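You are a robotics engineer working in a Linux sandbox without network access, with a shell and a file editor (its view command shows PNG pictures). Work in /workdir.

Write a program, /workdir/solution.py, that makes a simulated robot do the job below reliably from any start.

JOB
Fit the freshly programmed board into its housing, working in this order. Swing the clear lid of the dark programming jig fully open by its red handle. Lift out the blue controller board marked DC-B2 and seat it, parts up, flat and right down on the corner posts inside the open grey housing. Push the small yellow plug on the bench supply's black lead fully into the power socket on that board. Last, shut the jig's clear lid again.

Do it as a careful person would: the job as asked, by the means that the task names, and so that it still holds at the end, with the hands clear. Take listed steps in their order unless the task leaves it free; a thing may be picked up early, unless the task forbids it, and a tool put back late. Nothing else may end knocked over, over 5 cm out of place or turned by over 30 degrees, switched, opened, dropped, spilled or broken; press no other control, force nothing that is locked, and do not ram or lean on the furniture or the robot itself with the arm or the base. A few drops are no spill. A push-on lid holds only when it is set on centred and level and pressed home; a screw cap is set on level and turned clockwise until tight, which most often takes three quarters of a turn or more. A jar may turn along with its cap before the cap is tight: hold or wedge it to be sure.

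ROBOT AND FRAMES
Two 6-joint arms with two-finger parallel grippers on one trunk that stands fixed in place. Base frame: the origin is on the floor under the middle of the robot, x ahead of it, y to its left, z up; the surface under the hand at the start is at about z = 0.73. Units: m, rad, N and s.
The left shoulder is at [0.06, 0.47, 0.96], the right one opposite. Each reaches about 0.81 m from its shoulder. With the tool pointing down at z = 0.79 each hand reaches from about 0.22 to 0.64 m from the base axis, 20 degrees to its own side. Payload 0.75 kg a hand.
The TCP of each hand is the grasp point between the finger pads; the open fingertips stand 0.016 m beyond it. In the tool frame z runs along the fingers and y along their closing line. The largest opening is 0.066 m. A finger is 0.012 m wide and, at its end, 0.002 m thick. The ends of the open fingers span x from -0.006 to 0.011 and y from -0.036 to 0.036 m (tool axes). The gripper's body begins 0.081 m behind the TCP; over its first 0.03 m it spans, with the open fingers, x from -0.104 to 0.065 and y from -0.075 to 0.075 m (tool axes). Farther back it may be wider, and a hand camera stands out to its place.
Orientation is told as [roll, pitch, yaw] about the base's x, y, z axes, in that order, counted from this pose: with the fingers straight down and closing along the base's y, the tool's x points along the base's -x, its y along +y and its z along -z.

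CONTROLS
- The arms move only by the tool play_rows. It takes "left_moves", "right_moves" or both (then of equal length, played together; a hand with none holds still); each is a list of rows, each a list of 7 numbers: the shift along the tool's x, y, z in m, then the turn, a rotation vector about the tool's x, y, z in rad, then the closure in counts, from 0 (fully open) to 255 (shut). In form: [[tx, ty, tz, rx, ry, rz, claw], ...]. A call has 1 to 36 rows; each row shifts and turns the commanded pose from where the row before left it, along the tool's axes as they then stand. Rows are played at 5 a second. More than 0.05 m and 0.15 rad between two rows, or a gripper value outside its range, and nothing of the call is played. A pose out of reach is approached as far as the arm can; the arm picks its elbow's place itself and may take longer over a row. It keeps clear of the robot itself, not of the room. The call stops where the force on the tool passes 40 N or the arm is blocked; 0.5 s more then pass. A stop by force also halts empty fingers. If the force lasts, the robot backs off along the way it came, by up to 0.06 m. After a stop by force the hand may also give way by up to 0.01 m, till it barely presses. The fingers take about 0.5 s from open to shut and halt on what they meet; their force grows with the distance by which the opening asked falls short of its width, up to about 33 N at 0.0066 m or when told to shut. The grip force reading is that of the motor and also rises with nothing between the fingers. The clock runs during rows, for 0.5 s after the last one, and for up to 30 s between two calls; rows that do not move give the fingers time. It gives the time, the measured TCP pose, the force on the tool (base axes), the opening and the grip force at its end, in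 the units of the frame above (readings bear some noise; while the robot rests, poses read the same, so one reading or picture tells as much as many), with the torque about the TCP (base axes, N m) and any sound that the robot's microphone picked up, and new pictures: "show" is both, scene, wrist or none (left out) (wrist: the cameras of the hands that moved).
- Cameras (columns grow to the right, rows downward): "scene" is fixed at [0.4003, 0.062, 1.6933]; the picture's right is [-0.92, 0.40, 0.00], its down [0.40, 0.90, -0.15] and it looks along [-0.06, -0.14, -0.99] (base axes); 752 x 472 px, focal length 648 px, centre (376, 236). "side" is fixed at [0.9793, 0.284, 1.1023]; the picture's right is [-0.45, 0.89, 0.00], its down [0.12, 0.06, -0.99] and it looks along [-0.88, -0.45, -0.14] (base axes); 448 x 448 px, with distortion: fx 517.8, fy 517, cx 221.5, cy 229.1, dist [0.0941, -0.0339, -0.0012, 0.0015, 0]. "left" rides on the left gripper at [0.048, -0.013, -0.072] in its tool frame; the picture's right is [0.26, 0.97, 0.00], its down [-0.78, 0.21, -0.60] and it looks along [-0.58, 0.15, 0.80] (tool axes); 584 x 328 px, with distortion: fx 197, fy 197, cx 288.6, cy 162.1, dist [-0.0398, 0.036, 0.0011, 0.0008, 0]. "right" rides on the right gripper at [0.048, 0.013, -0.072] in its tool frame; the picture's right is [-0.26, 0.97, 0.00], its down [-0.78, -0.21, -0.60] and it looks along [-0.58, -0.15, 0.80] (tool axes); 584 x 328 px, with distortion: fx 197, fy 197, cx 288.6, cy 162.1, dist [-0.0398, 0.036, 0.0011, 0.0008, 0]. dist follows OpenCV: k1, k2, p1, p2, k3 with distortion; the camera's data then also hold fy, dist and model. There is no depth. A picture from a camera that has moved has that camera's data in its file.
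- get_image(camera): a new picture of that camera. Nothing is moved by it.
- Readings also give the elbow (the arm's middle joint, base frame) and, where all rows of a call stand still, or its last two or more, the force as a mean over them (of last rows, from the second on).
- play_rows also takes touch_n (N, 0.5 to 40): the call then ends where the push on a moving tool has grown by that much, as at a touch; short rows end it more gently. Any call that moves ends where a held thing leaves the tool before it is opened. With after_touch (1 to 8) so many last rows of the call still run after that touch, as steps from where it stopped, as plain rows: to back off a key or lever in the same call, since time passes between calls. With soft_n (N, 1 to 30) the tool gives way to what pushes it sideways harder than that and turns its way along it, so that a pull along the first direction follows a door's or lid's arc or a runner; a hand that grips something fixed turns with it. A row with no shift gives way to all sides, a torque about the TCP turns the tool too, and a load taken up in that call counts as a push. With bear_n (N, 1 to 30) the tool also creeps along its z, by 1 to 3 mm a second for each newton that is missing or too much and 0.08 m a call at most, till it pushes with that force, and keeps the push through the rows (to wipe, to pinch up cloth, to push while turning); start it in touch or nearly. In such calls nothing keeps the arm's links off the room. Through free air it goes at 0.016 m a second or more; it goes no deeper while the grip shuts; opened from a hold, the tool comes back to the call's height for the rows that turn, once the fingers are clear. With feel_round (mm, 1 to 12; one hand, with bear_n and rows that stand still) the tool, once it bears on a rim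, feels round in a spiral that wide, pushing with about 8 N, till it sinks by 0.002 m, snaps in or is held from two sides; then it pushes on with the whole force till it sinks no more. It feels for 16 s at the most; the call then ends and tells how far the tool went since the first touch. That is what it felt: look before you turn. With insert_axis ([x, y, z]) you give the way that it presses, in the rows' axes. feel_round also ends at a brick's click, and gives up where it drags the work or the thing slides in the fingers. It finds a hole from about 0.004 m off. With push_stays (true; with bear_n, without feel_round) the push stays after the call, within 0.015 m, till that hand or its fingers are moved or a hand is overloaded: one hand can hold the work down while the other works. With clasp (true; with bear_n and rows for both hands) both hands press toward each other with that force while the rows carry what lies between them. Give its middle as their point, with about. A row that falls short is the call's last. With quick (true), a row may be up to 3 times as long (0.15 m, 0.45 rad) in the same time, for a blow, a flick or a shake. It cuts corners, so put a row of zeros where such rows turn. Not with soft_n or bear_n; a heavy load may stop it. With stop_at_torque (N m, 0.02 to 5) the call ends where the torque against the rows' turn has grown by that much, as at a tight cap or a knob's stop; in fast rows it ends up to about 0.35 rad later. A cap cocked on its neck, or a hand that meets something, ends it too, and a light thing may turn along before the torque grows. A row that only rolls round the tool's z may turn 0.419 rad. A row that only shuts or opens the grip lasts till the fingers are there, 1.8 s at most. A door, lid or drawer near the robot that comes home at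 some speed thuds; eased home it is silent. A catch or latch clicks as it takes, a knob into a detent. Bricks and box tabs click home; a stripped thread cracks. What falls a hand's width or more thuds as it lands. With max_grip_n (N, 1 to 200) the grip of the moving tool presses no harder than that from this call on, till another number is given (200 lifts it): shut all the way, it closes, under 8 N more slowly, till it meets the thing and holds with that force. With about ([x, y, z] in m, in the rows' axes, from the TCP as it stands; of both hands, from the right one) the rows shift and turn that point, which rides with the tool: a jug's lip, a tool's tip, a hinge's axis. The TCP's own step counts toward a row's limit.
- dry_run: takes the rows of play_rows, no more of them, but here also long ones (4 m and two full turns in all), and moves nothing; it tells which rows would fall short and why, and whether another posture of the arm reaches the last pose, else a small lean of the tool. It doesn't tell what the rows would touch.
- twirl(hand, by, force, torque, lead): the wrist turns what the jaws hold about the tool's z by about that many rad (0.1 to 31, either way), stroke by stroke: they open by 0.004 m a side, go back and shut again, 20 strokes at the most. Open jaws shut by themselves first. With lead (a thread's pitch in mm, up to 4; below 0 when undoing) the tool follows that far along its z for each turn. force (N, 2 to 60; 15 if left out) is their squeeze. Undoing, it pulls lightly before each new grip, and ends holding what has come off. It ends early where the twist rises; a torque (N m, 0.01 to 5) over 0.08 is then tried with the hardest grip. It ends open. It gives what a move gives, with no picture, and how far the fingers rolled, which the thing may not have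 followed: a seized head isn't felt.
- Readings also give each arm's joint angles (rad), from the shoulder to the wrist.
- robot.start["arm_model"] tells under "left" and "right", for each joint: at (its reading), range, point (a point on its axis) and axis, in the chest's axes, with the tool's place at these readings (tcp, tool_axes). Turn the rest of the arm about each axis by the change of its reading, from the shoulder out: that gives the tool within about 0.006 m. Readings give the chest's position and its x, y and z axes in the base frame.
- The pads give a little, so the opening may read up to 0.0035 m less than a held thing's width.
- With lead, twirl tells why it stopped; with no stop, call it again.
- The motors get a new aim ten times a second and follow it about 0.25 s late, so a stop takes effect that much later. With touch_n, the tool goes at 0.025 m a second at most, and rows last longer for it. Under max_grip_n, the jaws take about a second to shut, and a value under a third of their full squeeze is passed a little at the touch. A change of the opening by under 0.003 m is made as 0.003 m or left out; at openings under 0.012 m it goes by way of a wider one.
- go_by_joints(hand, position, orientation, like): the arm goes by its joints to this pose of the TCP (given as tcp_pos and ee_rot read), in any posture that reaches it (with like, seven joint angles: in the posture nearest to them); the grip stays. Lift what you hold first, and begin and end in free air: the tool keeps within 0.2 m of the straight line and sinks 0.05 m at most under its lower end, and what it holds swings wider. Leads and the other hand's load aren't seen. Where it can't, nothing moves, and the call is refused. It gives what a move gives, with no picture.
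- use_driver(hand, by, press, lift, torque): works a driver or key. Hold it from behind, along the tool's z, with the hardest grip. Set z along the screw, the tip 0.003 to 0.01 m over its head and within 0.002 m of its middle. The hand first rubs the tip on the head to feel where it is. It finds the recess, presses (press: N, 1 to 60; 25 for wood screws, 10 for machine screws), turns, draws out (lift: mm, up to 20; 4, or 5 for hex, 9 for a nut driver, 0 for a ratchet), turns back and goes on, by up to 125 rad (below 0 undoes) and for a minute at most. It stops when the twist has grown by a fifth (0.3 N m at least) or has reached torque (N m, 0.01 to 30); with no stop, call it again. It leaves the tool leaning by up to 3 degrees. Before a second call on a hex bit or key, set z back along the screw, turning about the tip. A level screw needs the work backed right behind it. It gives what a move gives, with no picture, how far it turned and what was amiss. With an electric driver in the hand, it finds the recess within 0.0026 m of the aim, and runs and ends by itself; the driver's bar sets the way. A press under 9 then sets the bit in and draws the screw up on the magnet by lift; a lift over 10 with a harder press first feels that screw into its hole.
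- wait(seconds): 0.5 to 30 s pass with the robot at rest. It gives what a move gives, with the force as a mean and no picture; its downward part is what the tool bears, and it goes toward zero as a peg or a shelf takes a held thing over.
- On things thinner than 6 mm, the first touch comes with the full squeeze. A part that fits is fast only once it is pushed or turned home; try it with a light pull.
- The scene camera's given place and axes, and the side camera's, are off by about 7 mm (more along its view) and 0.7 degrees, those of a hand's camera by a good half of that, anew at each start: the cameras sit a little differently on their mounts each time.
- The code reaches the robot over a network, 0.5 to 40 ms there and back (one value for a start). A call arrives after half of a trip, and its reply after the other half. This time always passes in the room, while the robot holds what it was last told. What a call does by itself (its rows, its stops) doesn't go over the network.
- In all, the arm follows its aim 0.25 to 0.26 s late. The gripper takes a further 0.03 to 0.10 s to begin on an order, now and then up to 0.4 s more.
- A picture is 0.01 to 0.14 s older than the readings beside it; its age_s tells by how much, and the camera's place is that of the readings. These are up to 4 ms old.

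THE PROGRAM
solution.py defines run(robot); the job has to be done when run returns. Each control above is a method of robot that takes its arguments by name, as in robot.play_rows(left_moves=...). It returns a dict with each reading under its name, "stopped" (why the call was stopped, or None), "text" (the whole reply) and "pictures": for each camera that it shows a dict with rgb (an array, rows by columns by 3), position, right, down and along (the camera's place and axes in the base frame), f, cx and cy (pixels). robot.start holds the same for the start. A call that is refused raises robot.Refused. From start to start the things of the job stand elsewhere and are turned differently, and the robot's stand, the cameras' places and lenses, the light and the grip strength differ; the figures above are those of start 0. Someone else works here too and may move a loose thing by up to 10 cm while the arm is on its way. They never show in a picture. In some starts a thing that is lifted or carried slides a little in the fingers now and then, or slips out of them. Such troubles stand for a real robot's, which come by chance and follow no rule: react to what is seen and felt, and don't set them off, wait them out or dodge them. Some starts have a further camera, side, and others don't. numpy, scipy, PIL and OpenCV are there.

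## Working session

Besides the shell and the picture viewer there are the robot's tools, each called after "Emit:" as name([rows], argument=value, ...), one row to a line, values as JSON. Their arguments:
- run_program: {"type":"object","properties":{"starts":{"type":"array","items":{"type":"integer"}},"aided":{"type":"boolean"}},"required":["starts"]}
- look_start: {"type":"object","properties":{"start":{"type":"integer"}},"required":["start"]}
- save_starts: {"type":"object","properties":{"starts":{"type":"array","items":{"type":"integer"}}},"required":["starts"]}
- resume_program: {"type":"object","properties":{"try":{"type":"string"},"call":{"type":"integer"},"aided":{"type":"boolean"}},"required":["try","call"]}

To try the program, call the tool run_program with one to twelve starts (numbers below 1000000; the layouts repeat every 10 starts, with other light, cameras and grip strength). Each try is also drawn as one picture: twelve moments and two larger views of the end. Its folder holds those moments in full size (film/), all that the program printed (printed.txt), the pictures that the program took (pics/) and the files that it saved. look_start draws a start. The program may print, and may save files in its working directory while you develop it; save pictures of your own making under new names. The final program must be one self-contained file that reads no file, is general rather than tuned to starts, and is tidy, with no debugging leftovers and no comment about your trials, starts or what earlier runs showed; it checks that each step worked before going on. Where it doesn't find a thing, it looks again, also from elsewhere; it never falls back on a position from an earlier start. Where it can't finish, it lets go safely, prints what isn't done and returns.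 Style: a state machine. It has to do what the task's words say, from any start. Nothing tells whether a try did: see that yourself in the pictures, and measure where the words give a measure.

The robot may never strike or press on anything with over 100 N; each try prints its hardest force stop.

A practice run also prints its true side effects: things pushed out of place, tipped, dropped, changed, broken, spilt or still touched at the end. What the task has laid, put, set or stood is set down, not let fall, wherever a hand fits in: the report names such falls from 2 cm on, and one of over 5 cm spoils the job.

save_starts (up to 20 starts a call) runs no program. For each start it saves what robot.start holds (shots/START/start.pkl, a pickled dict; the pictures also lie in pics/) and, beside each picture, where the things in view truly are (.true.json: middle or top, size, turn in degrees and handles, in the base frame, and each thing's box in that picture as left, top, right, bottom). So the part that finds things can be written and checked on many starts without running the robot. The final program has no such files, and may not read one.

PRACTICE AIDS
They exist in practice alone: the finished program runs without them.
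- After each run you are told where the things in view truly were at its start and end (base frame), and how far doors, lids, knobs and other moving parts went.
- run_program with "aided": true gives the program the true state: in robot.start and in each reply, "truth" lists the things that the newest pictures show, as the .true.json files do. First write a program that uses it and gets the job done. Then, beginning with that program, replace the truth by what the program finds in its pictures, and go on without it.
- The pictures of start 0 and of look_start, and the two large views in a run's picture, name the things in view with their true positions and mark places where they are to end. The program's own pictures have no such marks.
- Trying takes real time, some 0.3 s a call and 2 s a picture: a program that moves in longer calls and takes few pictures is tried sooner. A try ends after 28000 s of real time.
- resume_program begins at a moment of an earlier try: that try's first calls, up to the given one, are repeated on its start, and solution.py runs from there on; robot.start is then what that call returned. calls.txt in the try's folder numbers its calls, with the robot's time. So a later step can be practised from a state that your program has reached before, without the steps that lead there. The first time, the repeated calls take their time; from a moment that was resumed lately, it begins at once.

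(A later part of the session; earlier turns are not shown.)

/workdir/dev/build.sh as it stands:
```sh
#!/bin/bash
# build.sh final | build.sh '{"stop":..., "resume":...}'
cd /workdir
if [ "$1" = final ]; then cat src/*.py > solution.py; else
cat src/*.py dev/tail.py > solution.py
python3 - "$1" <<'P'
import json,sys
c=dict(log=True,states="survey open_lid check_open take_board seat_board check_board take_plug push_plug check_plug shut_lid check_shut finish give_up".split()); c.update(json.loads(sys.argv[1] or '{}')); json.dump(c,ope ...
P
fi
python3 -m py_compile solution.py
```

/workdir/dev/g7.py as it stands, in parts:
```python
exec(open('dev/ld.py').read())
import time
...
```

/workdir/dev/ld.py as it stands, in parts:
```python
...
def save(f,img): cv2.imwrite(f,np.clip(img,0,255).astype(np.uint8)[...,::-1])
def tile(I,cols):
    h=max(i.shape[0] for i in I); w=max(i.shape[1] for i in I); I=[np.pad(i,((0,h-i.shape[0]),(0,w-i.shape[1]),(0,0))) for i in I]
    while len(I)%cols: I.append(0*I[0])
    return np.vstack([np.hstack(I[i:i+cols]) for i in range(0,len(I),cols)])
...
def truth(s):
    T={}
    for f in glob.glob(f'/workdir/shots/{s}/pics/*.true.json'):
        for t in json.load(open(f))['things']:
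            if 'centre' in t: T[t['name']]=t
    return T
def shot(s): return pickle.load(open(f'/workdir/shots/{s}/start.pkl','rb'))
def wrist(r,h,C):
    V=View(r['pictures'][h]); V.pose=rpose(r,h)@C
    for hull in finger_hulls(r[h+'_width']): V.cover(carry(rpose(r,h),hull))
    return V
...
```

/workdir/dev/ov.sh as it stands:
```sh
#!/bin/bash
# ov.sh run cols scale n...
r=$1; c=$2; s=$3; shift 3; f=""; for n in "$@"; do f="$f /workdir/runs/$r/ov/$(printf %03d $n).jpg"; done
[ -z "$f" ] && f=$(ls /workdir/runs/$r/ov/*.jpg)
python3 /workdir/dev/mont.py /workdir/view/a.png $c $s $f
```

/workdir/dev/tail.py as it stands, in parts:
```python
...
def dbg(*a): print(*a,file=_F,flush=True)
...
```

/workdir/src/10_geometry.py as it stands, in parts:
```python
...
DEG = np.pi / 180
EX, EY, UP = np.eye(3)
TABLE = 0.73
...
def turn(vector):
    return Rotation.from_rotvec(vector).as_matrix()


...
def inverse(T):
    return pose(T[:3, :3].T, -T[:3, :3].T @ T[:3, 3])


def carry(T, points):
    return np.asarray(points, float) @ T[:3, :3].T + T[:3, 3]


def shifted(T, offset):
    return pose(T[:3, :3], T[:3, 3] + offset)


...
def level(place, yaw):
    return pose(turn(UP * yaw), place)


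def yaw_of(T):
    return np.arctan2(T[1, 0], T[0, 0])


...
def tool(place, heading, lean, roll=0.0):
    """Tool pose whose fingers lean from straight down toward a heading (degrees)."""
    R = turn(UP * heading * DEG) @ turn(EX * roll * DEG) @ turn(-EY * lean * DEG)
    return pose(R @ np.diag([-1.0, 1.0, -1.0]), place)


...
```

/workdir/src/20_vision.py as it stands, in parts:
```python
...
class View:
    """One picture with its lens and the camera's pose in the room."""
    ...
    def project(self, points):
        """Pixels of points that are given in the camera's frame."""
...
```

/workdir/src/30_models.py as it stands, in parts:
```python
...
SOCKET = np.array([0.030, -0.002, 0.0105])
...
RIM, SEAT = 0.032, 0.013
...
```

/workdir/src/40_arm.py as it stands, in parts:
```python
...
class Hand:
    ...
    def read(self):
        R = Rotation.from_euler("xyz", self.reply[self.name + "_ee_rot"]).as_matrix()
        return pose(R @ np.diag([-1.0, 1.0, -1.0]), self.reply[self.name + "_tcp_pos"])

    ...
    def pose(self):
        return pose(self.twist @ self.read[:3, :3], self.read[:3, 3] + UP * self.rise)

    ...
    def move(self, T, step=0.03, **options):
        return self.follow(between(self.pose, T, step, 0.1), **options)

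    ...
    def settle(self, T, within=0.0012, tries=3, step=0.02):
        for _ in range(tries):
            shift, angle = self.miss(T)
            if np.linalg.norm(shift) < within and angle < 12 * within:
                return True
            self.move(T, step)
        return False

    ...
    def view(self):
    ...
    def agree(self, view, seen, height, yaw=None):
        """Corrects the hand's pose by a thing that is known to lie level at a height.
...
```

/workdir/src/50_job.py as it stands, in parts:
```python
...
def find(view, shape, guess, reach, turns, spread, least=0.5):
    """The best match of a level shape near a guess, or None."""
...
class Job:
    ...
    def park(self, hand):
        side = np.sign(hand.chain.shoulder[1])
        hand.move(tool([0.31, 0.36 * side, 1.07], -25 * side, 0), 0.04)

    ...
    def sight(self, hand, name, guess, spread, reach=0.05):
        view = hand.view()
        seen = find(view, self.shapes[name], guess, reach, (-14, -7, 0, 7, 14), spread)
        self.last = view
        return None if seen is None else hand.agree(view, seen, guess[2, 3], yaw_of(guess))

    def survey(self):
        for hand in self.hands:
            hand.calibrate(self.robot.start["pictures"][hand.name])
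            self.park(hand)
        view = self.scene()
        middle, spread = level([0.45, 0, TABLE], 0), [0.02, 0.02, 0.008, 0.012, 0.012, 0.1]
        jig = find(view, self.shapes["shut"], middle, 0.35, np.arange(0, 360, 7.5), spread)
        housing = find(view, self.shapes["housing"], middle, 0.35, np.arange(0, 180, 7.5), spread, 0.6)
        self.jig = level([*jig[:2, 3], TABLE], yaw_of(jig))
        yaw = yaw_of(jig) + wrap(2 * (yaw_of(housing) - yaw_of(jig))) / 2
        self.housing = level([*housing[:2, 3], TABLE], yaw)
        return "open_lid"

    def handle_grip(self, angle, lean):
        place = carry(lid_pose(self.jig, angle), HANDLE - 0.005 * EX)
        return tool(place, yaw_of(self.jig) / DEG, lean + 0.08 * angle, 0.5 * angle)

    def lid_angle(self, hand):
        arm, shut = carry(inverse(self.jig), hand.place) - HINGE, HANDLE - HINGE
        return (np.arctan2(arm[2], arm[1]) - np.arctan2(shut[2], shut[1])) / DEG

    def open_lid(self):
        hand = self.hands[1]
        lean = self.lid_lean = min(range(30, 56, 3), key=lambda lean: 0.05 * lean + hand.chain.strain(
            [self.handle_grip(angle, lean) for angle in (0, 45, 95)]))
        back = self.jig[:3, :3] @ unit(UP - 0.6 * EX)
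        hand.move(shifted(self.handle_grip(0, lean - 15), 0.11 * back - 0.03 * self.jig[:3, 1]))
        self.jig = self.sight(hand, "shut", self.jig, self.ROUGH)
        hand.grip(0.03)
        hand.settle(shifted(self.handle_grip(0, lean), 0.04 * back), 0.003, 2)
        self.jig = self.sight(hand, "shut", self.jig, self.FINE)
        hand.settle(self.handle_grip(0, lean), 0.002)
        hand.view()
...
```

View /workdir/start0/pics/000_scene.png

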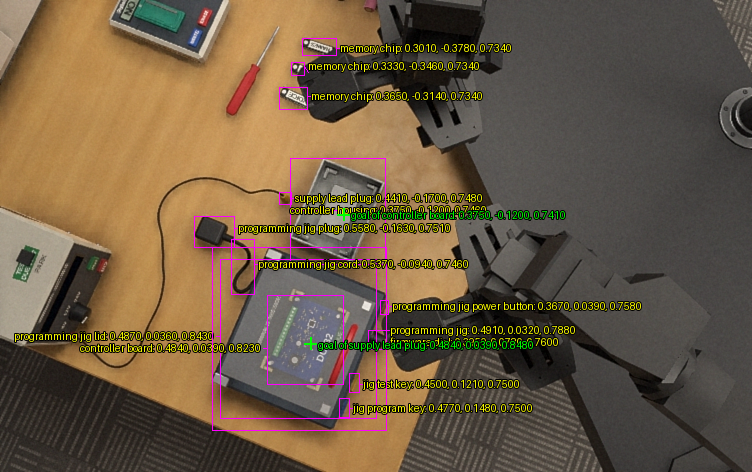

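```bash
cd /workdir && cat runs/007_start0/dbg.txt | cut -c1-200; ls runs/007_start0 runs/007_start0/ov; cat dev/draw.py dev/mont.py dev/zoom.py; nproc; free -g
```

```text
== survey 0
1 l at [ 310.2  360.8 1073.7] miss [-0.2 -0.8 -3.7] 1.4  w65.9
2 r at [ 308.3 -360.2 1073.7] miss [ 1.7  0.2 -3.7] 1.1  w65.9
   T brd 484,39,823 y-135 t0 | lid -0.0 | plg 441,-170,748 y-67 t0
== open_lid 3
4 r at [427.    5.2 956.5] miss [ 1.1  0.7 10.3] 1.3  w65.9
   T brd 484,39,823 y-135 t0 | hou 375,-120,746 y-135 t0 | jig 491,32,788 y-135 t0 | lid -0.0 | plg 441,-170,748 y-67 t0
   agree r [485.   39.9 730. ] y44.4 t0.0 twist [-0.4 -0.9 -2.4] rise -3.7
6 r grip (0.03,) w30.0 0.0
7 r at [427.2  63.2 903.4] miss [ 0.4 -1.1  3.4] 0.4  w30.0
8 r at [429.   61.9 903.7] miss [-1.4  0.2  3.1] 0.3  w30.0
   T brd 484,39,823 y-135 t0 | hou 375,-120,746 y-135 t0 | jig 491,32,788 y-135 t0 | lid -0.0 | plg 441,-170,748 y-67 t0
   agree r [482.8  39.3 730. ] y44.4 t0.0 twist [ 0.5  0.3 -2.2] rise -2.3
10 r at [438.7  76.  872. ] miss [ 1.4 -0.1  0.5] 0.3  w30.0
   T brd 484,39,823 y-135 t0 | hou 375,-120,746 y-135 t0 | jig 491,32,788 y-135 t0 | lid -0.0 | plg 441,-170,748 y-67 t0
12 r grip (0,) w7.6 33.3
13 r at [439.9  75.3 872.3] miss [ 0.2  0.2 -0.5] 0.3 F[0. 0. 1.] read [ -2.8  -4.8 -11.8] w7.6
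14 r at [440.1  75.3 872.2] miss [ 0.   0.2 -0.4] 0.3 F[0.  0.  2.5] read [ 6.3 11.4 -7.9] w7.6
15 r at [440.4  75.6 872.5] miss [-0.3 -0.1 -0.7] 0.1 F[0. 0. 4.] read [ -2.9  -1.2 -12.7] w7.6
16 r at [442.3  76.8 879.3] miss [-2.2 -1.3 -7.5] 0.6 F[0.  0.  5.5] read [ -4.   -6.2 -11.3] w7.6
17 r at [442.9  77.7 880.1] miss [-2.8 -2.2 -8.3] 1.3 F[0. 0. 7.] read [ 7.4 12.1 -7.9] w7.6
18 r at [443.2  77.9 881.5] miss [-3.1 -2.4 -9.7] 1.6 F[0.  0.  8.5] read [  4.6   9.3 -11.8] w7.6
19 r at [444.2  79.1 884.4] miss [ -4.1  -3.6 -12.6] 2.0 F[ 0.  0. 10.] read [  5.8  13.5 -11.2] w7.6
  ! 20 play_rows stopped in row 4 (right hand): the force on the tool passed its limit at 40 N (the readings are from after the stop); the commanded pose is now the measured one []
20 r at [444.3  75.8 893.4] miss [ 28.8 -33.7  56.3] 16.2 F[0. 0. 0.] read [-15.7 -24.3  -1.1] w7.6
  ! 21 play_rows stopped in row 4 (right hand): the force on the tool passed its limit at 40 N (the readings are from after the stop); the commanded pose is now the measured one []
21 r at [451.9  67.1 916.3] miss [ 62.7 -67.4  62.4] 23.2 F[0. 0. 0.] read [-12.8 -18.2  -1.1] w7.7
22 r at [558.4 -42.9 977.7] miss [ 6.8 -9.1 -2.3] 2.1 F[0. 0. 0.] read [-24.1  -9.7   1.8] w8.1
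23 r at [564.9 -49.9 974.9] miss [ 1.9 -3.8 -0.2] 1.6 F[ 1.  -1.1 -0. ] read [-19.   -2.8   4. ] w8.3
25 r grip (0.03,) w30.1 0.1
   T brd 482,43,824 y-136 t0 | hou 375,-120,746 y-135 t0 | jig 489,36,788 y-136 t0 | lid 94.7 | plg 441,-170,748 y-67 t0
27 r at [557.7 -74.8 989.7] miss [ 3.2 -6.   4.1] 0.5  w30.1
   T brd 482,43,824 y-136 t0 | hou 375,-120,746 y-135 t0 | jig 489,36,788 y-136 t0 | lid 94.5 | plg 441,-170,748 y-67 t0
29 r at [ 551.9 -115.  1014.7] miss [ 1.8 -2.5  0.7] 0.2  w30.1
   T brd 482,43,824 y-136 t0 | hou 375,-120,746 y-135 t0 | jig 489,36,788 y-136 t0 | lid 94.5 | plg 441,-170,748 y-67 t0
31 r at [ 306.6 -360.3 1074.5] miss [ 3.4  0.3 -4.5] 2.1  w30.1
32 r grip (0.066,) w65.9 0.2
   T brd 482,43,824 y-136 t0 | lid 94.5 | plg 441,-170,748 y-67 t0
== take_board 33
34 l at [447.1  74.9 916.6] miss [ 0.8  0.2 12.4] 1.7  w65.9
   T brd 482,43,824 y-136 t0 | hou 375,-120,746 y-135 t0 | jig 489,36,788 y-136 t0 | lid 94.5 | plg 441,-170,748 y-67 t0
   agree l [481.1  45.8 730. ] y44.4 t0.0 twist [ 2.9 -2.6 -1.6] rise -4.6
36 l grip (0.024,) w24.5 0.1
37 l at [498.1  66.  866.7] miss [2.7 2.6 6.4] 0.6  w24.5
38 l at [500.1  67.8 870.1] miss [0.7 0.8 3. ] 0.4  w24.5
39 l at [499.2  68.7 869.8] miss [ 1.6 -0.1  3.3] 0.5  w24.5
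   T brd 482,43,824 y-136 t0 | hou 375,-120,746 y-135 t0 | jig 489,36,788 y-136 t0 | lid 94.5 | plg 441,-170,748 y-67 t0
   agree l [484.9  50.5 819. ] y44.4 t0.0 twist [ 3.1 -1.7 -2.3] rise -5.5
41 l at [503.6  71.4 853.9] miss [ 1.   1.9 -1.8] 0.3  w24.5
42 l at [504.4  73.2 852.9] miss [ 0.2  0.1 -0.8] 0.1  w24.5
   T brd 482,43,824 y-136 t0 | hou 375,-120,746 y-135 t0 | jig 489,36,788 y-136 t0 | lid 94.5 | plg 441,-170,748 y-67 t0
   agree l [485.1  51.1 819. ] y44.4 t0.0 twist [ 3.  -1.4 -2.4] rise -5.1
44 l at [505.4  74.6 838.5] miss [-0.6 -0.8 -0.3] 0.2  w24.5
   T brd 482,43,824 y-136 t0 | hou 375,-120,746 y-135 t0 | jig 489,36,788 y-136 t0 | lid 94.5 | plg 441,-170,748 y-67 t0
   agree l [484.9  51.7 819. ] y44.4 t0.0 twist [ 2.9 -1.  -2.7] rise -5.3
46 l grip (0,) w12.9 32.5
   T brd 481,44,824 y-136 t0 | hou 375,-120,746 y-135 t0 | jig 489,36,788 y-136 t0 | lid 94.5 | plg 441,-170,748 y-67 t0
48 l at [503.5  75.8 873.2] miss [ 1.4 -1.6  4.2] 0.5  w12.9
   T brd 481,46,859 y-136 t0 | hou 375,-120,746 y-135 t0 | jig 489,36,788 y-136 t0 | lid 94.5 | plg 441,-170,748 y-67 t0
== seat_board 49
50 l at [375.7 -81.3 874.7] miss [-0.4  0.1 -1.5] 0.5  w12.9
51 l at [376.7 -82.5 844.2] miss [-1.4  1.3 -1.9] 0.5  w12.9
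   T brd 355,-112,832 y-136 t3 | hou 375,-120,746 y-135 t0 | jig 489,36,788 y-136 t0 | lid 94.5 | plg 441,-170,748 y-67 t0
   agree l [ 368.8 -110.2  730. ] y44.2 t0.0 twist [ 3.6 -0.7 -1.4] rise -6.6
53 l at [374.7 -73.  814. ] miss [-0.5  1.2 -1.1] 0.1  w12.9
   T brd 351,-104,804 y-138 t2 | hou 375,-120,746 y-135 t0 | jig 489,36,788 y-136 t0 | lid 94.5 | plg 441,-170,748 y-67 t0
   agree l [ 380.2 -112.1  730. ] y44.2 t0.0 twist [ 2.3 -2.4 -3.2] rise 0.9
55 l at [399.  -87.2 791.6] miss [ 0.6 -0.7  1.3] 0.2  w12.9
   T brd 376,-118,774 y-136 t1 | hou 375,-120,746 y-135 t0 | jig 489,36,788 y-136 t0 | lid 94.5 | plg 441,-170,748 y-67 t0
   agree l [ 379.8 -111.8  730. ] y44.2 t0.0 twist [ 2.2 -2.9 -3.3] rise -0.3
57 l at [398.2 -88.2 774.1] miss [1.  0.2 0.8] 0.2  w12.9
   T brd 375,-119,758 y-136 t1 | hou 375,-120,746 y-135 t0 | jig 489,36,788 y-136 t0 | lid 94.5 | plg 441,-170,748 y-67 t0
   agree l [ 380.5 -111.7  730. ] y44.2 t0.0 twist [ 2.9 -2.7 -2.9] rise -0.2
59 l at [400.4 -89.3 773.6] miss [-0.6  1.1 -1.8] 0.2  w12.9
60 l at [400.5 -88.6 771.7] miss [-0.7  0.4  0.1] 0.2  w12.9
   T brd 377,-120,755 y-136 t1 | hou 375,-120,746 y-135 t0 | jig 489,36,788 y-136 t0 | lid 94.5 | plg 441,-170,748 y-67 t0
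   agree l [ 381.8 -111.3  730. ] y44.2 t0.0 twist [ 2.8 -2.8 -3.9] rise -0.3
62 l at [400.2 -88.6 764.5] miss [-0.7  2.1 -4.4] 0.8 F[0. 0. 0.] read [-1.7  4.2  8.5] w12.9
   T brd 377,-121,748 y-135 t1 | hou 375,-121,746 y-135 t0 | jig 489,36,788 y-136 t0 | lid 94.5 | plg 441,-170,748 y-67 t0
65 l grip (0.024,) w23.9 0.0
   T brd 377,-121,747 y-135 t0 | hou 375,-121,746 y-135 t0 | jig 489,36,788 y-136 t0 | lid 94.5 | plg 441,-170,748 y-67 t0
67 l at [398.3 -88.8 811.3] miss [1.6 0.  3.4] 0.5  w23.9
68 l grip (0.066,) w65.9 0.0
   T brd 377,-121,747 y-135 t0 | hou 375,-121,746 y-135 t0 | jig 489,36,788 y-136 t0 | lid 94.5 | plg 441,-170,748 y-67 t0
70 l at [343.6 -65.1 859.3] miss [-3.7 -3.2  0.7] 1.2  w65.9
   T brd 377,-121,747 y-135 t0 | hou 375,-121,746 y-135 t0 | jig 489,36,788 y-136 t0 | lid 94.5 | plg 441,-170,748 y-67 t0
scores 0:0.91/0.91/0.91 1:0.87/0.87/0.87 3:0.90/0.91 5:0.58 9:0.63 35:0.89 40:0.85 43:0.81 45:0.84 49:0.89 52:0.86/0.56 54:0.86/0.91 56:0.85/0.89 58:0.83/0.70 61:0.84/0.59
runs/007_start0:
calls.txt
dbg.txt
film
film.png
log.pkl
ov
pics
printed.txt
solution.py
st_0_survey.pkl
st_33_take_board.pkl
st_3_open_lid.pkl
st_49_seat_board.pkl

runs/007_start0/ov:
000.jpg
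001.jpg
003.jpg
005.jpg
009.jpg
011.jpg
026.jpg
028.jpg
030.jpg
033.jpg
035.jpg
040.jpg
043.jpg
045.jpg
047.jpg
049.jpg
052.jpg
054.jpg
056.jpg
058.jpg
061.jpg
063.jpg
066.jpg
069.jpg
071.jpg
def save(f,img): cv2.imwrite(f,np.clip(img,0,255).astype(np.uint8)[...,::-1])
def overlay(V,items,k=2,g=0.8,crop=None,text=''):
    im=cv2.resize((255*(np.clip(V.rgb,0,255)/255)**g).astype(np.uint8),None,fx=k,fy=k,interpolation=cv2.INTER_CUBIC)
    for sh,M,*fr in items:
        if fr: V.free=fr[0].astype(np.float32)
        rows=sh.visible(V,M)
        if not len(rows): continue
        px,ac,m=edge_profiles(V,rows,M,2); ok=m[:,2:5].max(1)
        for p,o in zip(px,ok): cv2.circle(im,tuple(int(v) for v in np.round(((p+.5)*k-.5)*4)),4,(0,255,0) if o>1 else (255,255,0) if o>.5 else (255,0,255),-1,cv2.LINE_AA,2)
    if crop is not None: x0,y0,x1,y1=[max(int(c*k),0) for c in crop]; im=im[y0:y1,x0:x1].copy()
    cv2.putText(im,text,(4,18),0,.65,(0,255,255),2,cv2.LINE_AA)
    return im
import sys
from PIL import Image, ImageDraw
out=sys.argv[1]; cols=int(sys.argv[2]); sc=float(sys.argv[3]); fs=sys.argv[4:]
ims=[Image.open(f).convert('RGB') for f in fs]
ims=[i.resize((int(i.width*sc),int(i.height*sc)),Image.LANCZOS) for i in ims]
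hm=sorted(i.height for i in ims)[len(ims)//2]; ims=[i if i.height<=hm else i.resize((i.width*hm//i.height,hm),Image.LANCZOS) for i in ims]
w=max(i.width for i in ims); h=max(i.height for i in ims)
W=Image.new('RGB',(w*cols,h*((len(ims)+cols-1)//cols)))
for k,i in enumerate(ims):
    if "/ov/" not in fs[k]: ImageDraw.Draw(i).text((3,3),fs[k][-28:],fill=(255,255,0))
    W.paste(i,((k%cols)*w,(k//cols)*h))
W.save(out)
import sys,cv2,numpy as np
def zoom(img,x0,y0,x1,y1,k,g=1.0,step=10):
    c=(255*(np.clip(img[y0:y1,x0:x1],0,255)/255.)**g).astype(np.uint8)
    c=cv2.resize(c,None,fx=k,fy=k,interpolation=cv2.INTER_CUBIC)
    if step:
        for x in range(-(-x0//step)*step,x1,step):
            for y in range(-(-y0//step)*step,y1,step): cv2.circle(c,(int((x-x0+.5)*k),int((y-y0+.5)*k)),1,(0,255,255),-1)
            if x%(2*step)==0: cv2.putText(c,str(x),(int((x-x0+.5)*k)-10,10),0,.35,(0,255,255))
        for y in range(-(-y0//step)*step,y1,step):
            if y%(2*step)==0: cv2.putText(c,str(y),(0,int((y-y0+.5)*k)+4),0,.35,(0,255,255))
    return c
if __name__=='__main__':
    out,cols=sys.argv[1],int(sys.argv[2]); x0,y0,x1,y1,k=map(int,sys.argv[3:8]); g=float(sys.argv[8])
    I=[zoom(cv2.imread(f),x0,y0,x1,y1,k,g) for f in sys.argv[9:]]
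    while len(I)%cols: I.append(0*I[0])
    cv2.imwrite(out,np.vstack([np.hstack(I[i:i+cols]) for i in range(0,len(I),cols)]))
2
               total        used        free      shared  buff/cache   available
Mem:               3           0           3           0           0           3
Swap:              0           0           0
```

View /workdir/runs/007_start0/film.png

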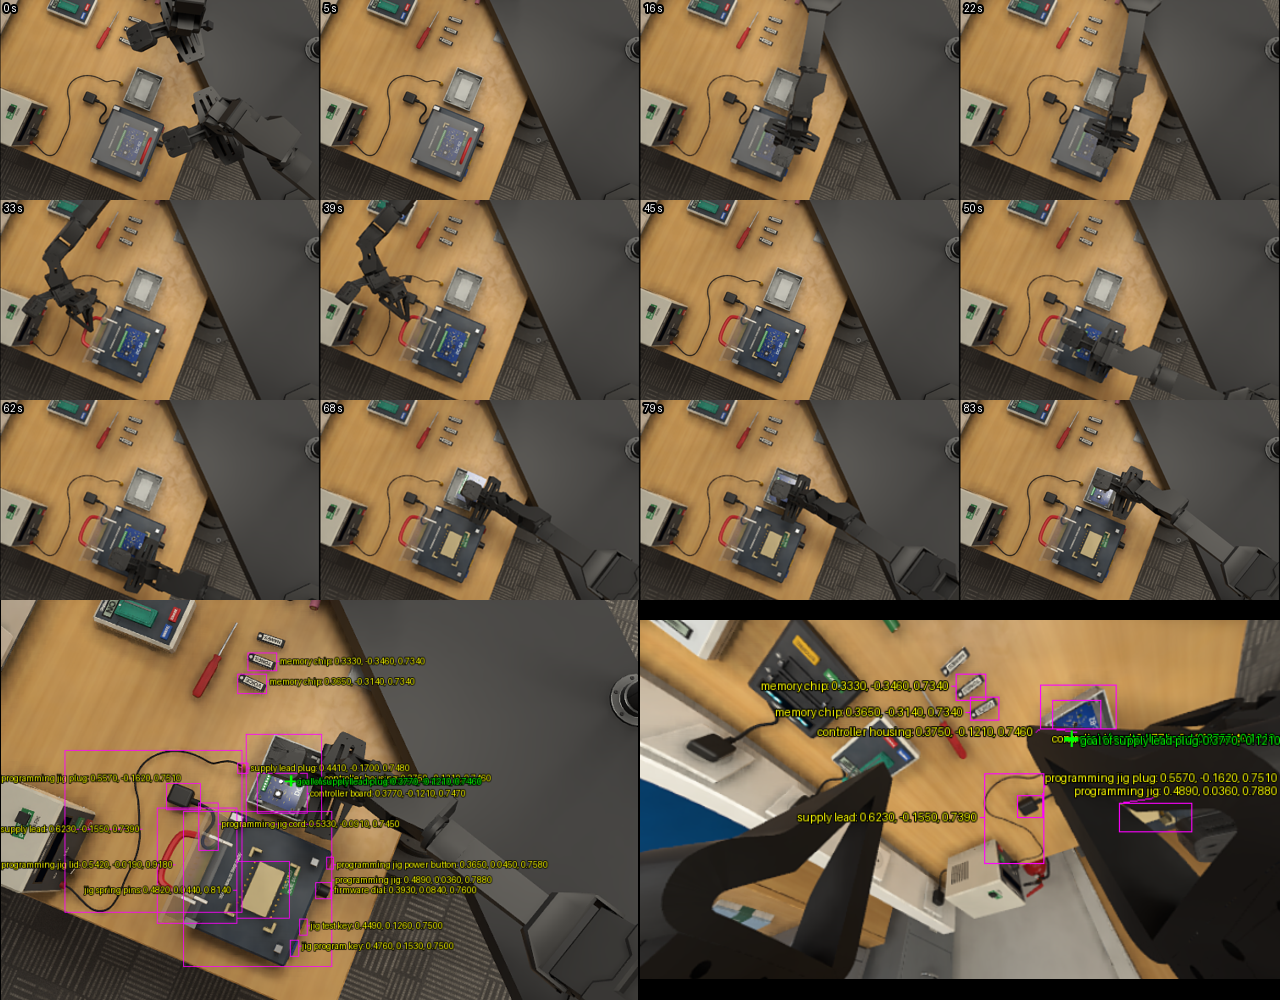

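```bash
cd /workdir && dev/ov.sh 007_start0 3 0.667 9 11 26 28 30 33 61 69 71; python3 - <<'P'
import json,glob
for f in sorted(glob.glob('shots/0/pics/*.true.json')):
    for t in json.load(open(f))['things']:
        if any(k in t['name'] for k in ('plug','lid','board','housing','lead','supply')): print(f[-20:],t)
    break
P
```

```text
s/000_left.true.json {'name': 'programming jig lid', 'centre': [0.487, 0.036, 0.843], 'handles': [[0.445, 0.079, 0.873]], 'moves': 'turns', 'axis': [0.71, 0.71, 0.0], 'pivot': [0.541, -0.018, 0.842], 'now': -0.0, 'shut_open': [0.0, 95.0], 'box': [205, 109, 289, 197]}
s/000_left.true.json {'name': 'controller board', 'centre': [0.484, 0.039, 0.823], 'size': [0.1, 0.07, 0.013], 'yaw': -135.0, 'tilt': 0, 'foot_top_z': [0.817, 0.83], 'box': [216, 125, 266, 173]}
s/000_left.true.json {'name': 'controller housing', 'top': [0.375, -0.12, 0.741], 'size': [0.104, 0.074], 'yaw': -135.0}
s/000_left.true.json {'name': 'supply lead plug', 'centre': [0.441, -0.17, 0.748], 'size': [0.014, 0.013, 0.036], 'yaw': -67.0, 'tilt': 0, 'foot_top_z': [0.73, 0.766], 'box': [134, 90, 149, 101]}
s/000_left.true.json {'name': 'controller housing', 'centre': [0.375, -0.12, 0.746], 'size': [0.13, 0.1, 0.032], 'yaw': -135.0, 'tilt': 0, 'foot_top_z': [0.73, 0.762], 'box': [103, 9, 212, 111]}
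s/000_left.true.json {'name': 'housing cover', 'centre': [0.12, -0.262, 0.734], 'size': [0.134, 0.104, 0.008], 'yaw': -135.0, 'tilt': 0, 'foot_top_z': [0.73, 0.738]}
s/000_left.true.json {'name': 'programming jig plug', 'centre': [0.558, -0.163, 0.751], 'size': [0.036, 0.04, 0.043], 'yaw': -135.0, 'tilt': 1, 'foot_top_z': [0.73, 0.773]}
```

View /workdir/view/a.png

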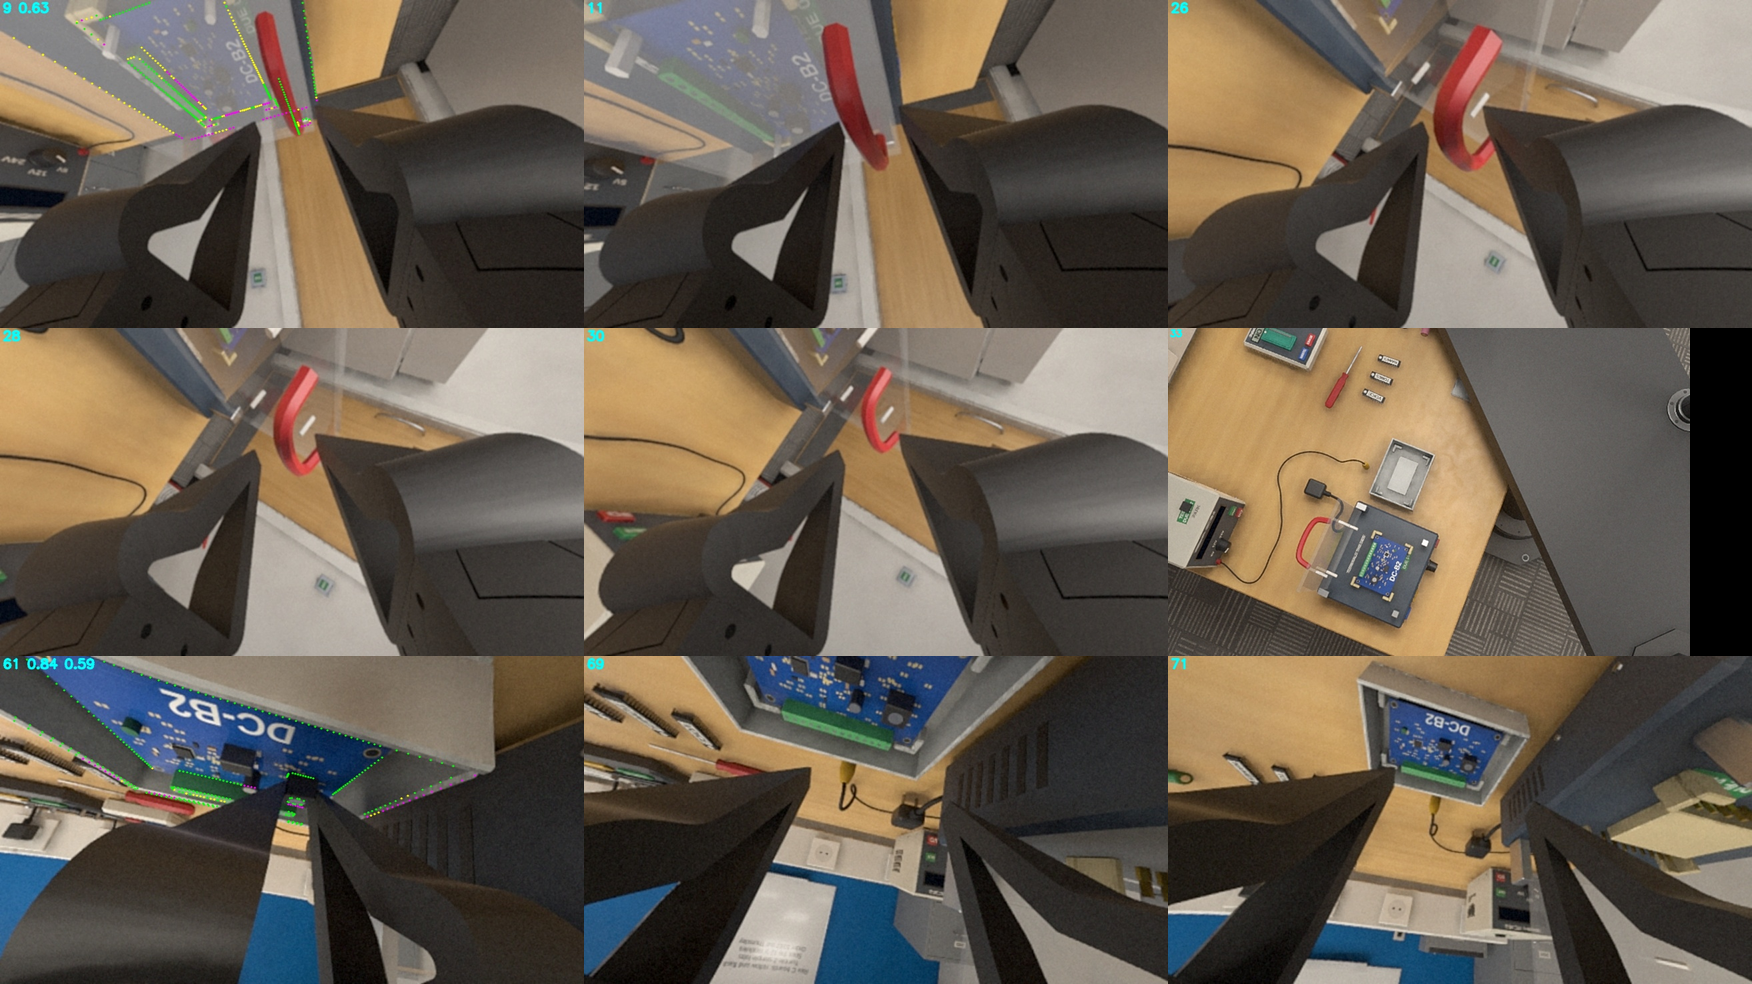

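```bash
cd /workdir && cat > dev/p1.py <<'P'
exec(open('dev/ld.py').read())
I=[]
for s in range(20):
    r=shot(s); V=View(r['pictures']['scene']); T=truth(s); p=T['supply lead plug']
    px=V.project(carry(inverse(V.pose),p['centre'])).astype(int)
    im=np.pad(V.rgb,((80,80),(80,80),(0,0)))[px[1]+80-45:px[1]+80+45,px[0]+80-60:px[0]+80+45]
    im=cv2.resize(im,None,fx=3,fy=3,interpolation=cv2.INTER_CUBIC).clip(0,255).astype(np.uint8)
    cv2.putText(im,f"{s} y{p['yaw']:.0f}",(4,18),0,.6,(0,255,255),2); I.append(im)
    if s<10: print(s,p['centre'],p['yaw'],px)
save('view/a.png',tile(I,5))
P
python3 dev/p1.py
```

```text
0 [0.441, -0.17, 0.748] -67.0 [288 200]
1 [0.443, -0.199, 0.748] 125.0 [248 237]
2 [0.542, -0.17, 0.748] -1.0 [227 283]
3 [0.44, -0.271, 0.748] -122.0 [285 126]
4 [0.433, -0.291, 0.748] -3.0 [320 412]
5 [0.624, -0.174, 0.748] 128.0 [304 423]
6 [0.558, -0.238, 0.748] -11.0 [ 93 322]
7 [0.548, -0.312, 0.748] -66.0 [214 411]
8 [0.417, -0.246, 0.748] -105.0 [394 415]
9 [0.412, -0.236, 0.748] -61.0 [313 137]
```

View /workdir/view/a.png

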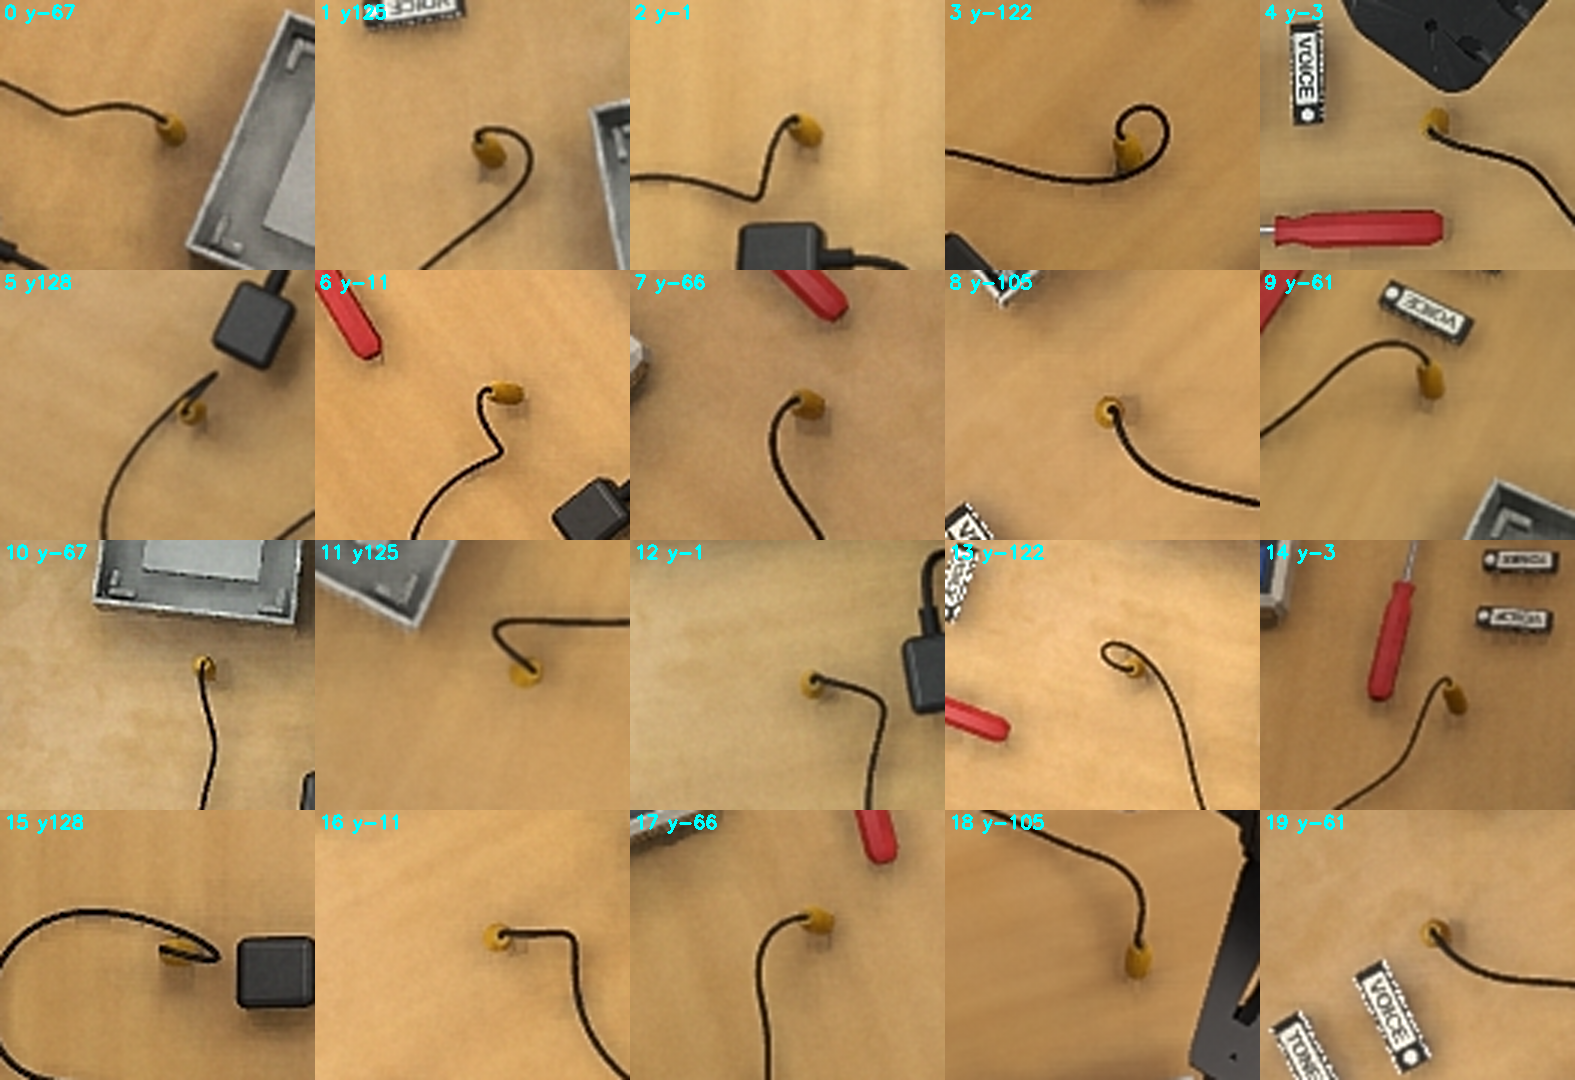

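```bash
cd /workdir && cat > dev/p2.py <<'P'
exec(open('dev/ld.py').read())
def yellow_spots(view, height, blur=0.9):
    logs = np.log(cv2.GaussianBlur(view.rgb, (0, 0), blur) + 12)
    red, yellow = logs[..., 0] - logs[..., 1], logs[..., 1] - logs[..., 2]
    usual = np.percentile(yellow[view.free > 0], 90)
    mask = (yellow > usual + 0.25) & (red < 0.6 * yellow) & (red > 0.05 * yellow) & (view.free > 0)
    labels, n = ndimage.label(ndimage.binary_closing(mask, iterations=2))
    out = []
    for k in range(1, n + 1):
        ys, xs = np.nonzero((labels == k)&mask)
        if not len(ys): continue
        ray = view.ray([xs.mean(), ys.mean()])
        if ray[2] > -0.15: continue
        d = (height - view.pose[2, 3]) / ray[2]
        c=ray@view.pose[:3,2]
        area = len(xs) * (d / view.focal[0]) ** 2*c**3
        out.append((view.pose[:3, 3] + d * ray, area * 1e6, np.percentile(yellow[ys, xs], 80) - usual, np.median(red[ys, xs])))
    return out,usual
for s in range(20):
    r=shot(s); T=truth(s); p=np.array(T['supply lead plug']['centre'])
    for cam in ('scene','right'):
        V=View(r['pictures'][cam]); o,u=yellow_spots(V,0.752)
        o=[x for x in o if x[1]>15 and 0.2<x[0][0]<0.8 and abs(x[0][1])<.6]
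        print(s,cam[:2],f'u{u:.2f}',*[f"{'*' if np.linalg.norm(x[0]-p)<.03 else ''}({x[0][0]:.2f},{x[0][1]:.2f} a{x[1]:.0f} y{x[2]:.2f} r{x[3]:.2f})" for x in o])
P
python3 dev/p2.py
```

```text
0 sc u0.49 *(0.44,-0.17 a89 y0.57 r0.34)
0 ri u0.49 *(0.42,-0.15 a206 y0.58 r0.32) (0.33,-0.58 a218 y0.41 r0.25)
1 sc u0.47 (0.37,-0.57 a353 y0.44 r0.23) *(0.45,-0.20 a125 y0.71 r0.35)
1 ri u0.46 *(0.46,-0.20 a202 y0.54 r0.27)
2 sc u0.46 (0.36,-0.58 a334 y0.41 r0.21) *(0.54,-0.17 a151 y0.71 r0.33)
2 ri u0.51 *(0.53,-0.18 a267 y0.51 r0.33)
3 sc u0.51 *(0.44,-0.26 a198 y0.85 r0.35)
3 ri u0.52 *(0.43,-0.25 a234 y0.58 r0.33)
4 sc u0.42 *(0.42,-0.29 a117 y0.60 r0.29)
4 ri u0.49 *(0.45,-0.31 a242 y0.70 r0.32)
5 sc u0.39 (0.36,-0.57 a340 y0.38 r0.21) *(0.63,-0.17 a83 y0.46 r0.30)
5 ri u0.54 (0.34,-0.59 a277 y0.42 r0.31) *(0.60,-0.18 a276 y0.54 r0.39)
6 sc u0.45 *(0.55,-0.23 a213 y0.85 r0.38)
6 ri u0.51 (0.56,-0.27 a347 y0.69 r0.31)
7 sc u0.41 (0.35,-0.58 a382 y0.37 r0.25) *(0.55,-0.31 a121 y0.68 r0.39)
7 ri u0.49 (0.39,-0.58 a282 y0.47 r0.21) (0.58,-0.31 a311 y0.64 r0.29)
8 sc u0.48 *(0.41,-0.25 a48 y0.44 r0.30)
8 ri u0.51 *(0.42,-0.25 a265 y0.72 r0.35)
9 sc u0.51 *(0.41,-0.25 a188 y0.84 r0.36)
9 ri u0.49 (0.48,0.13 a63 y0.34 r0.25) *(0.41,-0.26 a246 y0.74 r0.30)
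10 sc u0.38 *(0.45,-0.15 a50 y0.41 r0.29) (0.33,-0.59 a300 y0.36 r0.19)
10 ri u0.53 *(0.43,-0.16 a207 y0.59 r0.36) (0.34,-0.58 a214 y0.39 r0.28)
11 sc u0.49 *(0.45,-0.20 a113 y0.51 r0.29)
11 ri u0.51 (0.46,0.15 a41 y0.30 r0.31) *(0.46,-0.20 a259 y0.64 r0.35)
12 sc u0.40 *(0.54,-0.18 a66 y0.37 r0.25)
12 ri u0.52 *(0.53,-0.18 a337 y0.62 r0.36)
13 sc u0.44 *(0.44,-0.26 a88 y0.41 r0.32)
13 ri u0.50 *(0.43,-0.25 a290 y0.69 r0.34)
14 sc u0.48 (0.33,-0.59 a203 y0.42 r0.28) *(0.44,-0.27 a183 y0.80 r0.42)
14 ri u0.52 *(0.45,-0.31 a269 y0.77 r0.33)
15 sc u0.47 (0.36,-0.57 a361 y0.45 r0.24) *(0.63,-0.17 a75 y0.37 r0.28)
15 ri u0.48 (0.35,-0.58 a278 y0.46 r0.22) *(0.60,-0.18 a315 y0.54 r0.28)
16 sc u0.48 *(0.55,-0.24 a88 y0.47 r0.29)
16 ri u0.49 (0.57,-0.27 a335 y0.63 r0.31)
17 sc u0.47 (0.34,-0.58 a345 y0.41 r0.23) *(0.53,-0.31 a155 y0.74 r0.34)
17 ri u0.49 (0.38,-0.57 a230 y0.42 r0.26) *(0.57,-0.30 a312 y0.60 r0.34)
18 sc u0.45 *(0.41,-0.24 a191 y0.76 r0.37) (0.44,0.13 a76 y0.33 r0.29)
18 ri u0.51 *(0.42,-0.25 a206 y0.65 r0.34)
19 sc u0.46
19 ri u0.47 *(0.40,-0.25 a230 y0.64 r0.30) (0.35,-0.60 a276 y0.45 r0.22)
```

```bash
cd /workdir
python3 - <<'P'
import re
s=open('src/50_job.py').read()
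s=s.replace('''        hand.view()
        return None

    def run(''','''        hand.view()
        return "take_plug"

    def take_plug(self):
        self.park(self.hands[0])
        hand = self.hands[1]
        foot = np.array([0.441, -0.170, TABLE])
        heading, lean = 20, 25
        hand.move(tool(foot + [-0.03, -0.01, 0.15], heading, 15))
        view = hand.view()
        seen = find(view, self.shapes["housing"], self.housing, 0.04, (-7, 0, 7), self.ROUGH)
        if seen is not None:
            self.housing = hand.agree(view, seen, TABLE, yaw_of(self.housing))
        hand.grip(0.036)
        for away in (0.07, 0.04, 0.02, 0.0):
            spots = yellow_spots(view, TABLE + 0.021)
            foot = min((s[0] for s in spots if s[1] > 60), key=lambda p: np.linalg.norm(p[:2] - foot[:2])) * [1, 1, 0] + UP * TABLE
            dbg('foot', foot * 1e3)
            grip = tool(foot + UP * 0.030 - 0.002 * turn(UP * heading * DEG)[:, 0], heading, lean)
            hand.settle(shifted(grip, -away * grip[:3, 2]), 0.0012 + 0.04 * away)
            view = hand.view()
        hand.grip(0)
        hand.view()
        self.held = inverse(hand.pose) @ level(foot, 0)
        hand.move(shifted(hand.pose, UP * 0.06), 0.01)
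        hand.view()
        return "push_plug"

    def push_plug(self):
        hand = self.hands[1]
        self.board = shifted(self.housing, UP * SEAT)
        for height in (0.04, 0.02, 0.008):
            hand.settle(level(carry(self.board, SOCKET) + UP * height, 0.3) @ inverse(self.held), 0.0012 + 0.04 * height)
            self.board = self.sight(hand, "board", self.board, self.FINE, 0.03)
        return None

    def run(''')
open('src/50_job.py','w').write(s)
p=open('dev/p2.py').read()
f=p[p.index('def yellow_spots'):p.index('for s in range(20)')].replace('return out,usual','return out')
open('src/20_vision.py','a').write('\n\n'+f)
P
dev/build.sh '{"resume":"/workdir/runs/007_start0/st_49_seat_board.pkl"}'; head -5 runs/007_start0/calls.txt; sed -n 48,51p runs/007_start0/calls.txt | cut -c1-150
```

```text
1 2.5 s play_rows
2 4.7 s play_rows
3 4.7 s get_image
4 10.2 s play_rows
5 10.2 s get_image
48 61.9 s play_rows
49 61.9 s get_image
50 65.0 s play_rows
51 66.4 s play_rows
```

Emit:
resume_program(try="007_start0", call=49, aided=true)

```text
start 0: the program ran to its end; ended at 114 s after 52 calls; force stops 2, the hardest at 40 N; side effects: psu jack is still touched; picture: runs/008_start0/film.png
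truly, at the start (base frame, m): programming jig lid middle [0.487, 0.036, 0.843], turned to -0.0 degrees (shut 0.0, open 95.0); controller board middle [0.484, 0.039, 0.823], turned -135.0 degrees; controller housing top [0.375, -0.12, 0.741], turned -135.0 degrees; supply lead plug middle [0.441, -0.17, 0.748], turned -67.0 degrees; programming jig power button middle [0.367, 0.039, 0.758], slid to -0.0 (shut 0.0, open 0.002); firmware dial middle [0.395, 0.078, 0.76], turned to 0.0 degrees (shut 0.0, open 90.0); controller housing middle [0.375, -0.12, 0.746], turned -135.0 degrees; jig test key middle [0.45, 0.121, 0.75], slid to -0.0 (shut 0.0, open 0.002); programming jig middle [0.491, 0.032, 0.788], turned -135.0 degrees; jig program key middle [0.477, 0.148, 0.75], slid to -0.0 (shut 0.0, open 0.002); housing cover middle [0.12, -0.262, 0.734], turned -135.0 degrees; memory chip middle [0.365, -0.314, 0.734], turned -138.0 degrees; memory chip middle [0.333, -0.346, 0.734], turned -135.0 degrees; memory chip middle [0.301, -0.378, 0.734], turned -132.0 degrees; programming jig cord middle [0.537, -0.094, 0.746]; programming jig plug middle [0.558, -0.163, 0.751], turned -135.0 degrees
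truly, at the end (base frame, m): programming jig lid middle [0.542, -0.019, 0.918], turned to 94.5 degrees (shut 0.0, open 95.0); controller board middle [0.374, -0.118, 0.747], turned -135.0 degrees; controller housing top [0.373, -0.118, 0.741], turned -135.0 degrees; supply lead plug middle [0.403, -0.094, 0.778], turned -53.0 degrees; controller housing middle [0.373, -0.118, 0.746], turned -135.0 degrees; programming jig cord middle [0.533, -0.091, 0.745]; programming jig power button middle [0.365, 0.045, 0.758], slid to -0.0 (shut 0.0, open 0.002); programming jig middle [0.489, 0.036, 0.788], turned -136.0 degrees; jig spring pins middle [0.482, 0.044, 0.814], slid to -0.0 (shut 0.0, open 0.001); programming jig plug middle [0.557, -0.162, 0.751], turned -135.0 degrees; firmware dial middle [0.393, 0.084, 0.76], turned to 0.0 degrees (shut 0.0, open 90.0); supply lead middle [0.592, -0.115, 0.744]; memory chip middle [0.365, -0.314, 0.734], turned -138.0 degrees; jig test key middle [0.449, 0.126, 0.75], slid to -0.0 (shut 0.0, open 0.002); memory chip middle [0.333, -0.346, 0.734], turned -135.0 degrees; terminal screwdriver middle [0.409, -0.381, 0.738], turned -140.0 degrees
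truly, parts that move: programming jig lid turns from 0 (shut) to 95 (open) degrees: -0 at the start, -0 to 95 on the way, 94.5 at the end; programming jig power button slides from 0 (shut) to 2 (open) mm: -0 at the start, -0 to -0 on the way, -0 at the end; firmware dial turns from 0 (shut) to 90 (open) degrees: 0 at the start, 0 to 0 on the way, 0 at the end; jig test key slides from 0 (shut) to 2 (open) mm: -0 at the start, -0 to -0 on the way, -0 at the end; jig program key slides from 0 (shut) to 2 (open) mm: -0 at the start, -0 to -0 on the way, -0 at the end; chip erase key slides from 0 (shut) to 2 (open) mm: -0 at the start, -0 to -0 on the way, -0 at the end; chip write key slides from 0 (shut) to 2 (open) mm: -0 at the start, -0 to -0 on the way, -0 at the end; chip socket lever turns from 0 (shut) to 85 (open) degrees: 85 at the start, 85 to 85 on the way, 85 at the end
seat_board@49 take_plug@72 push_plug@94
```

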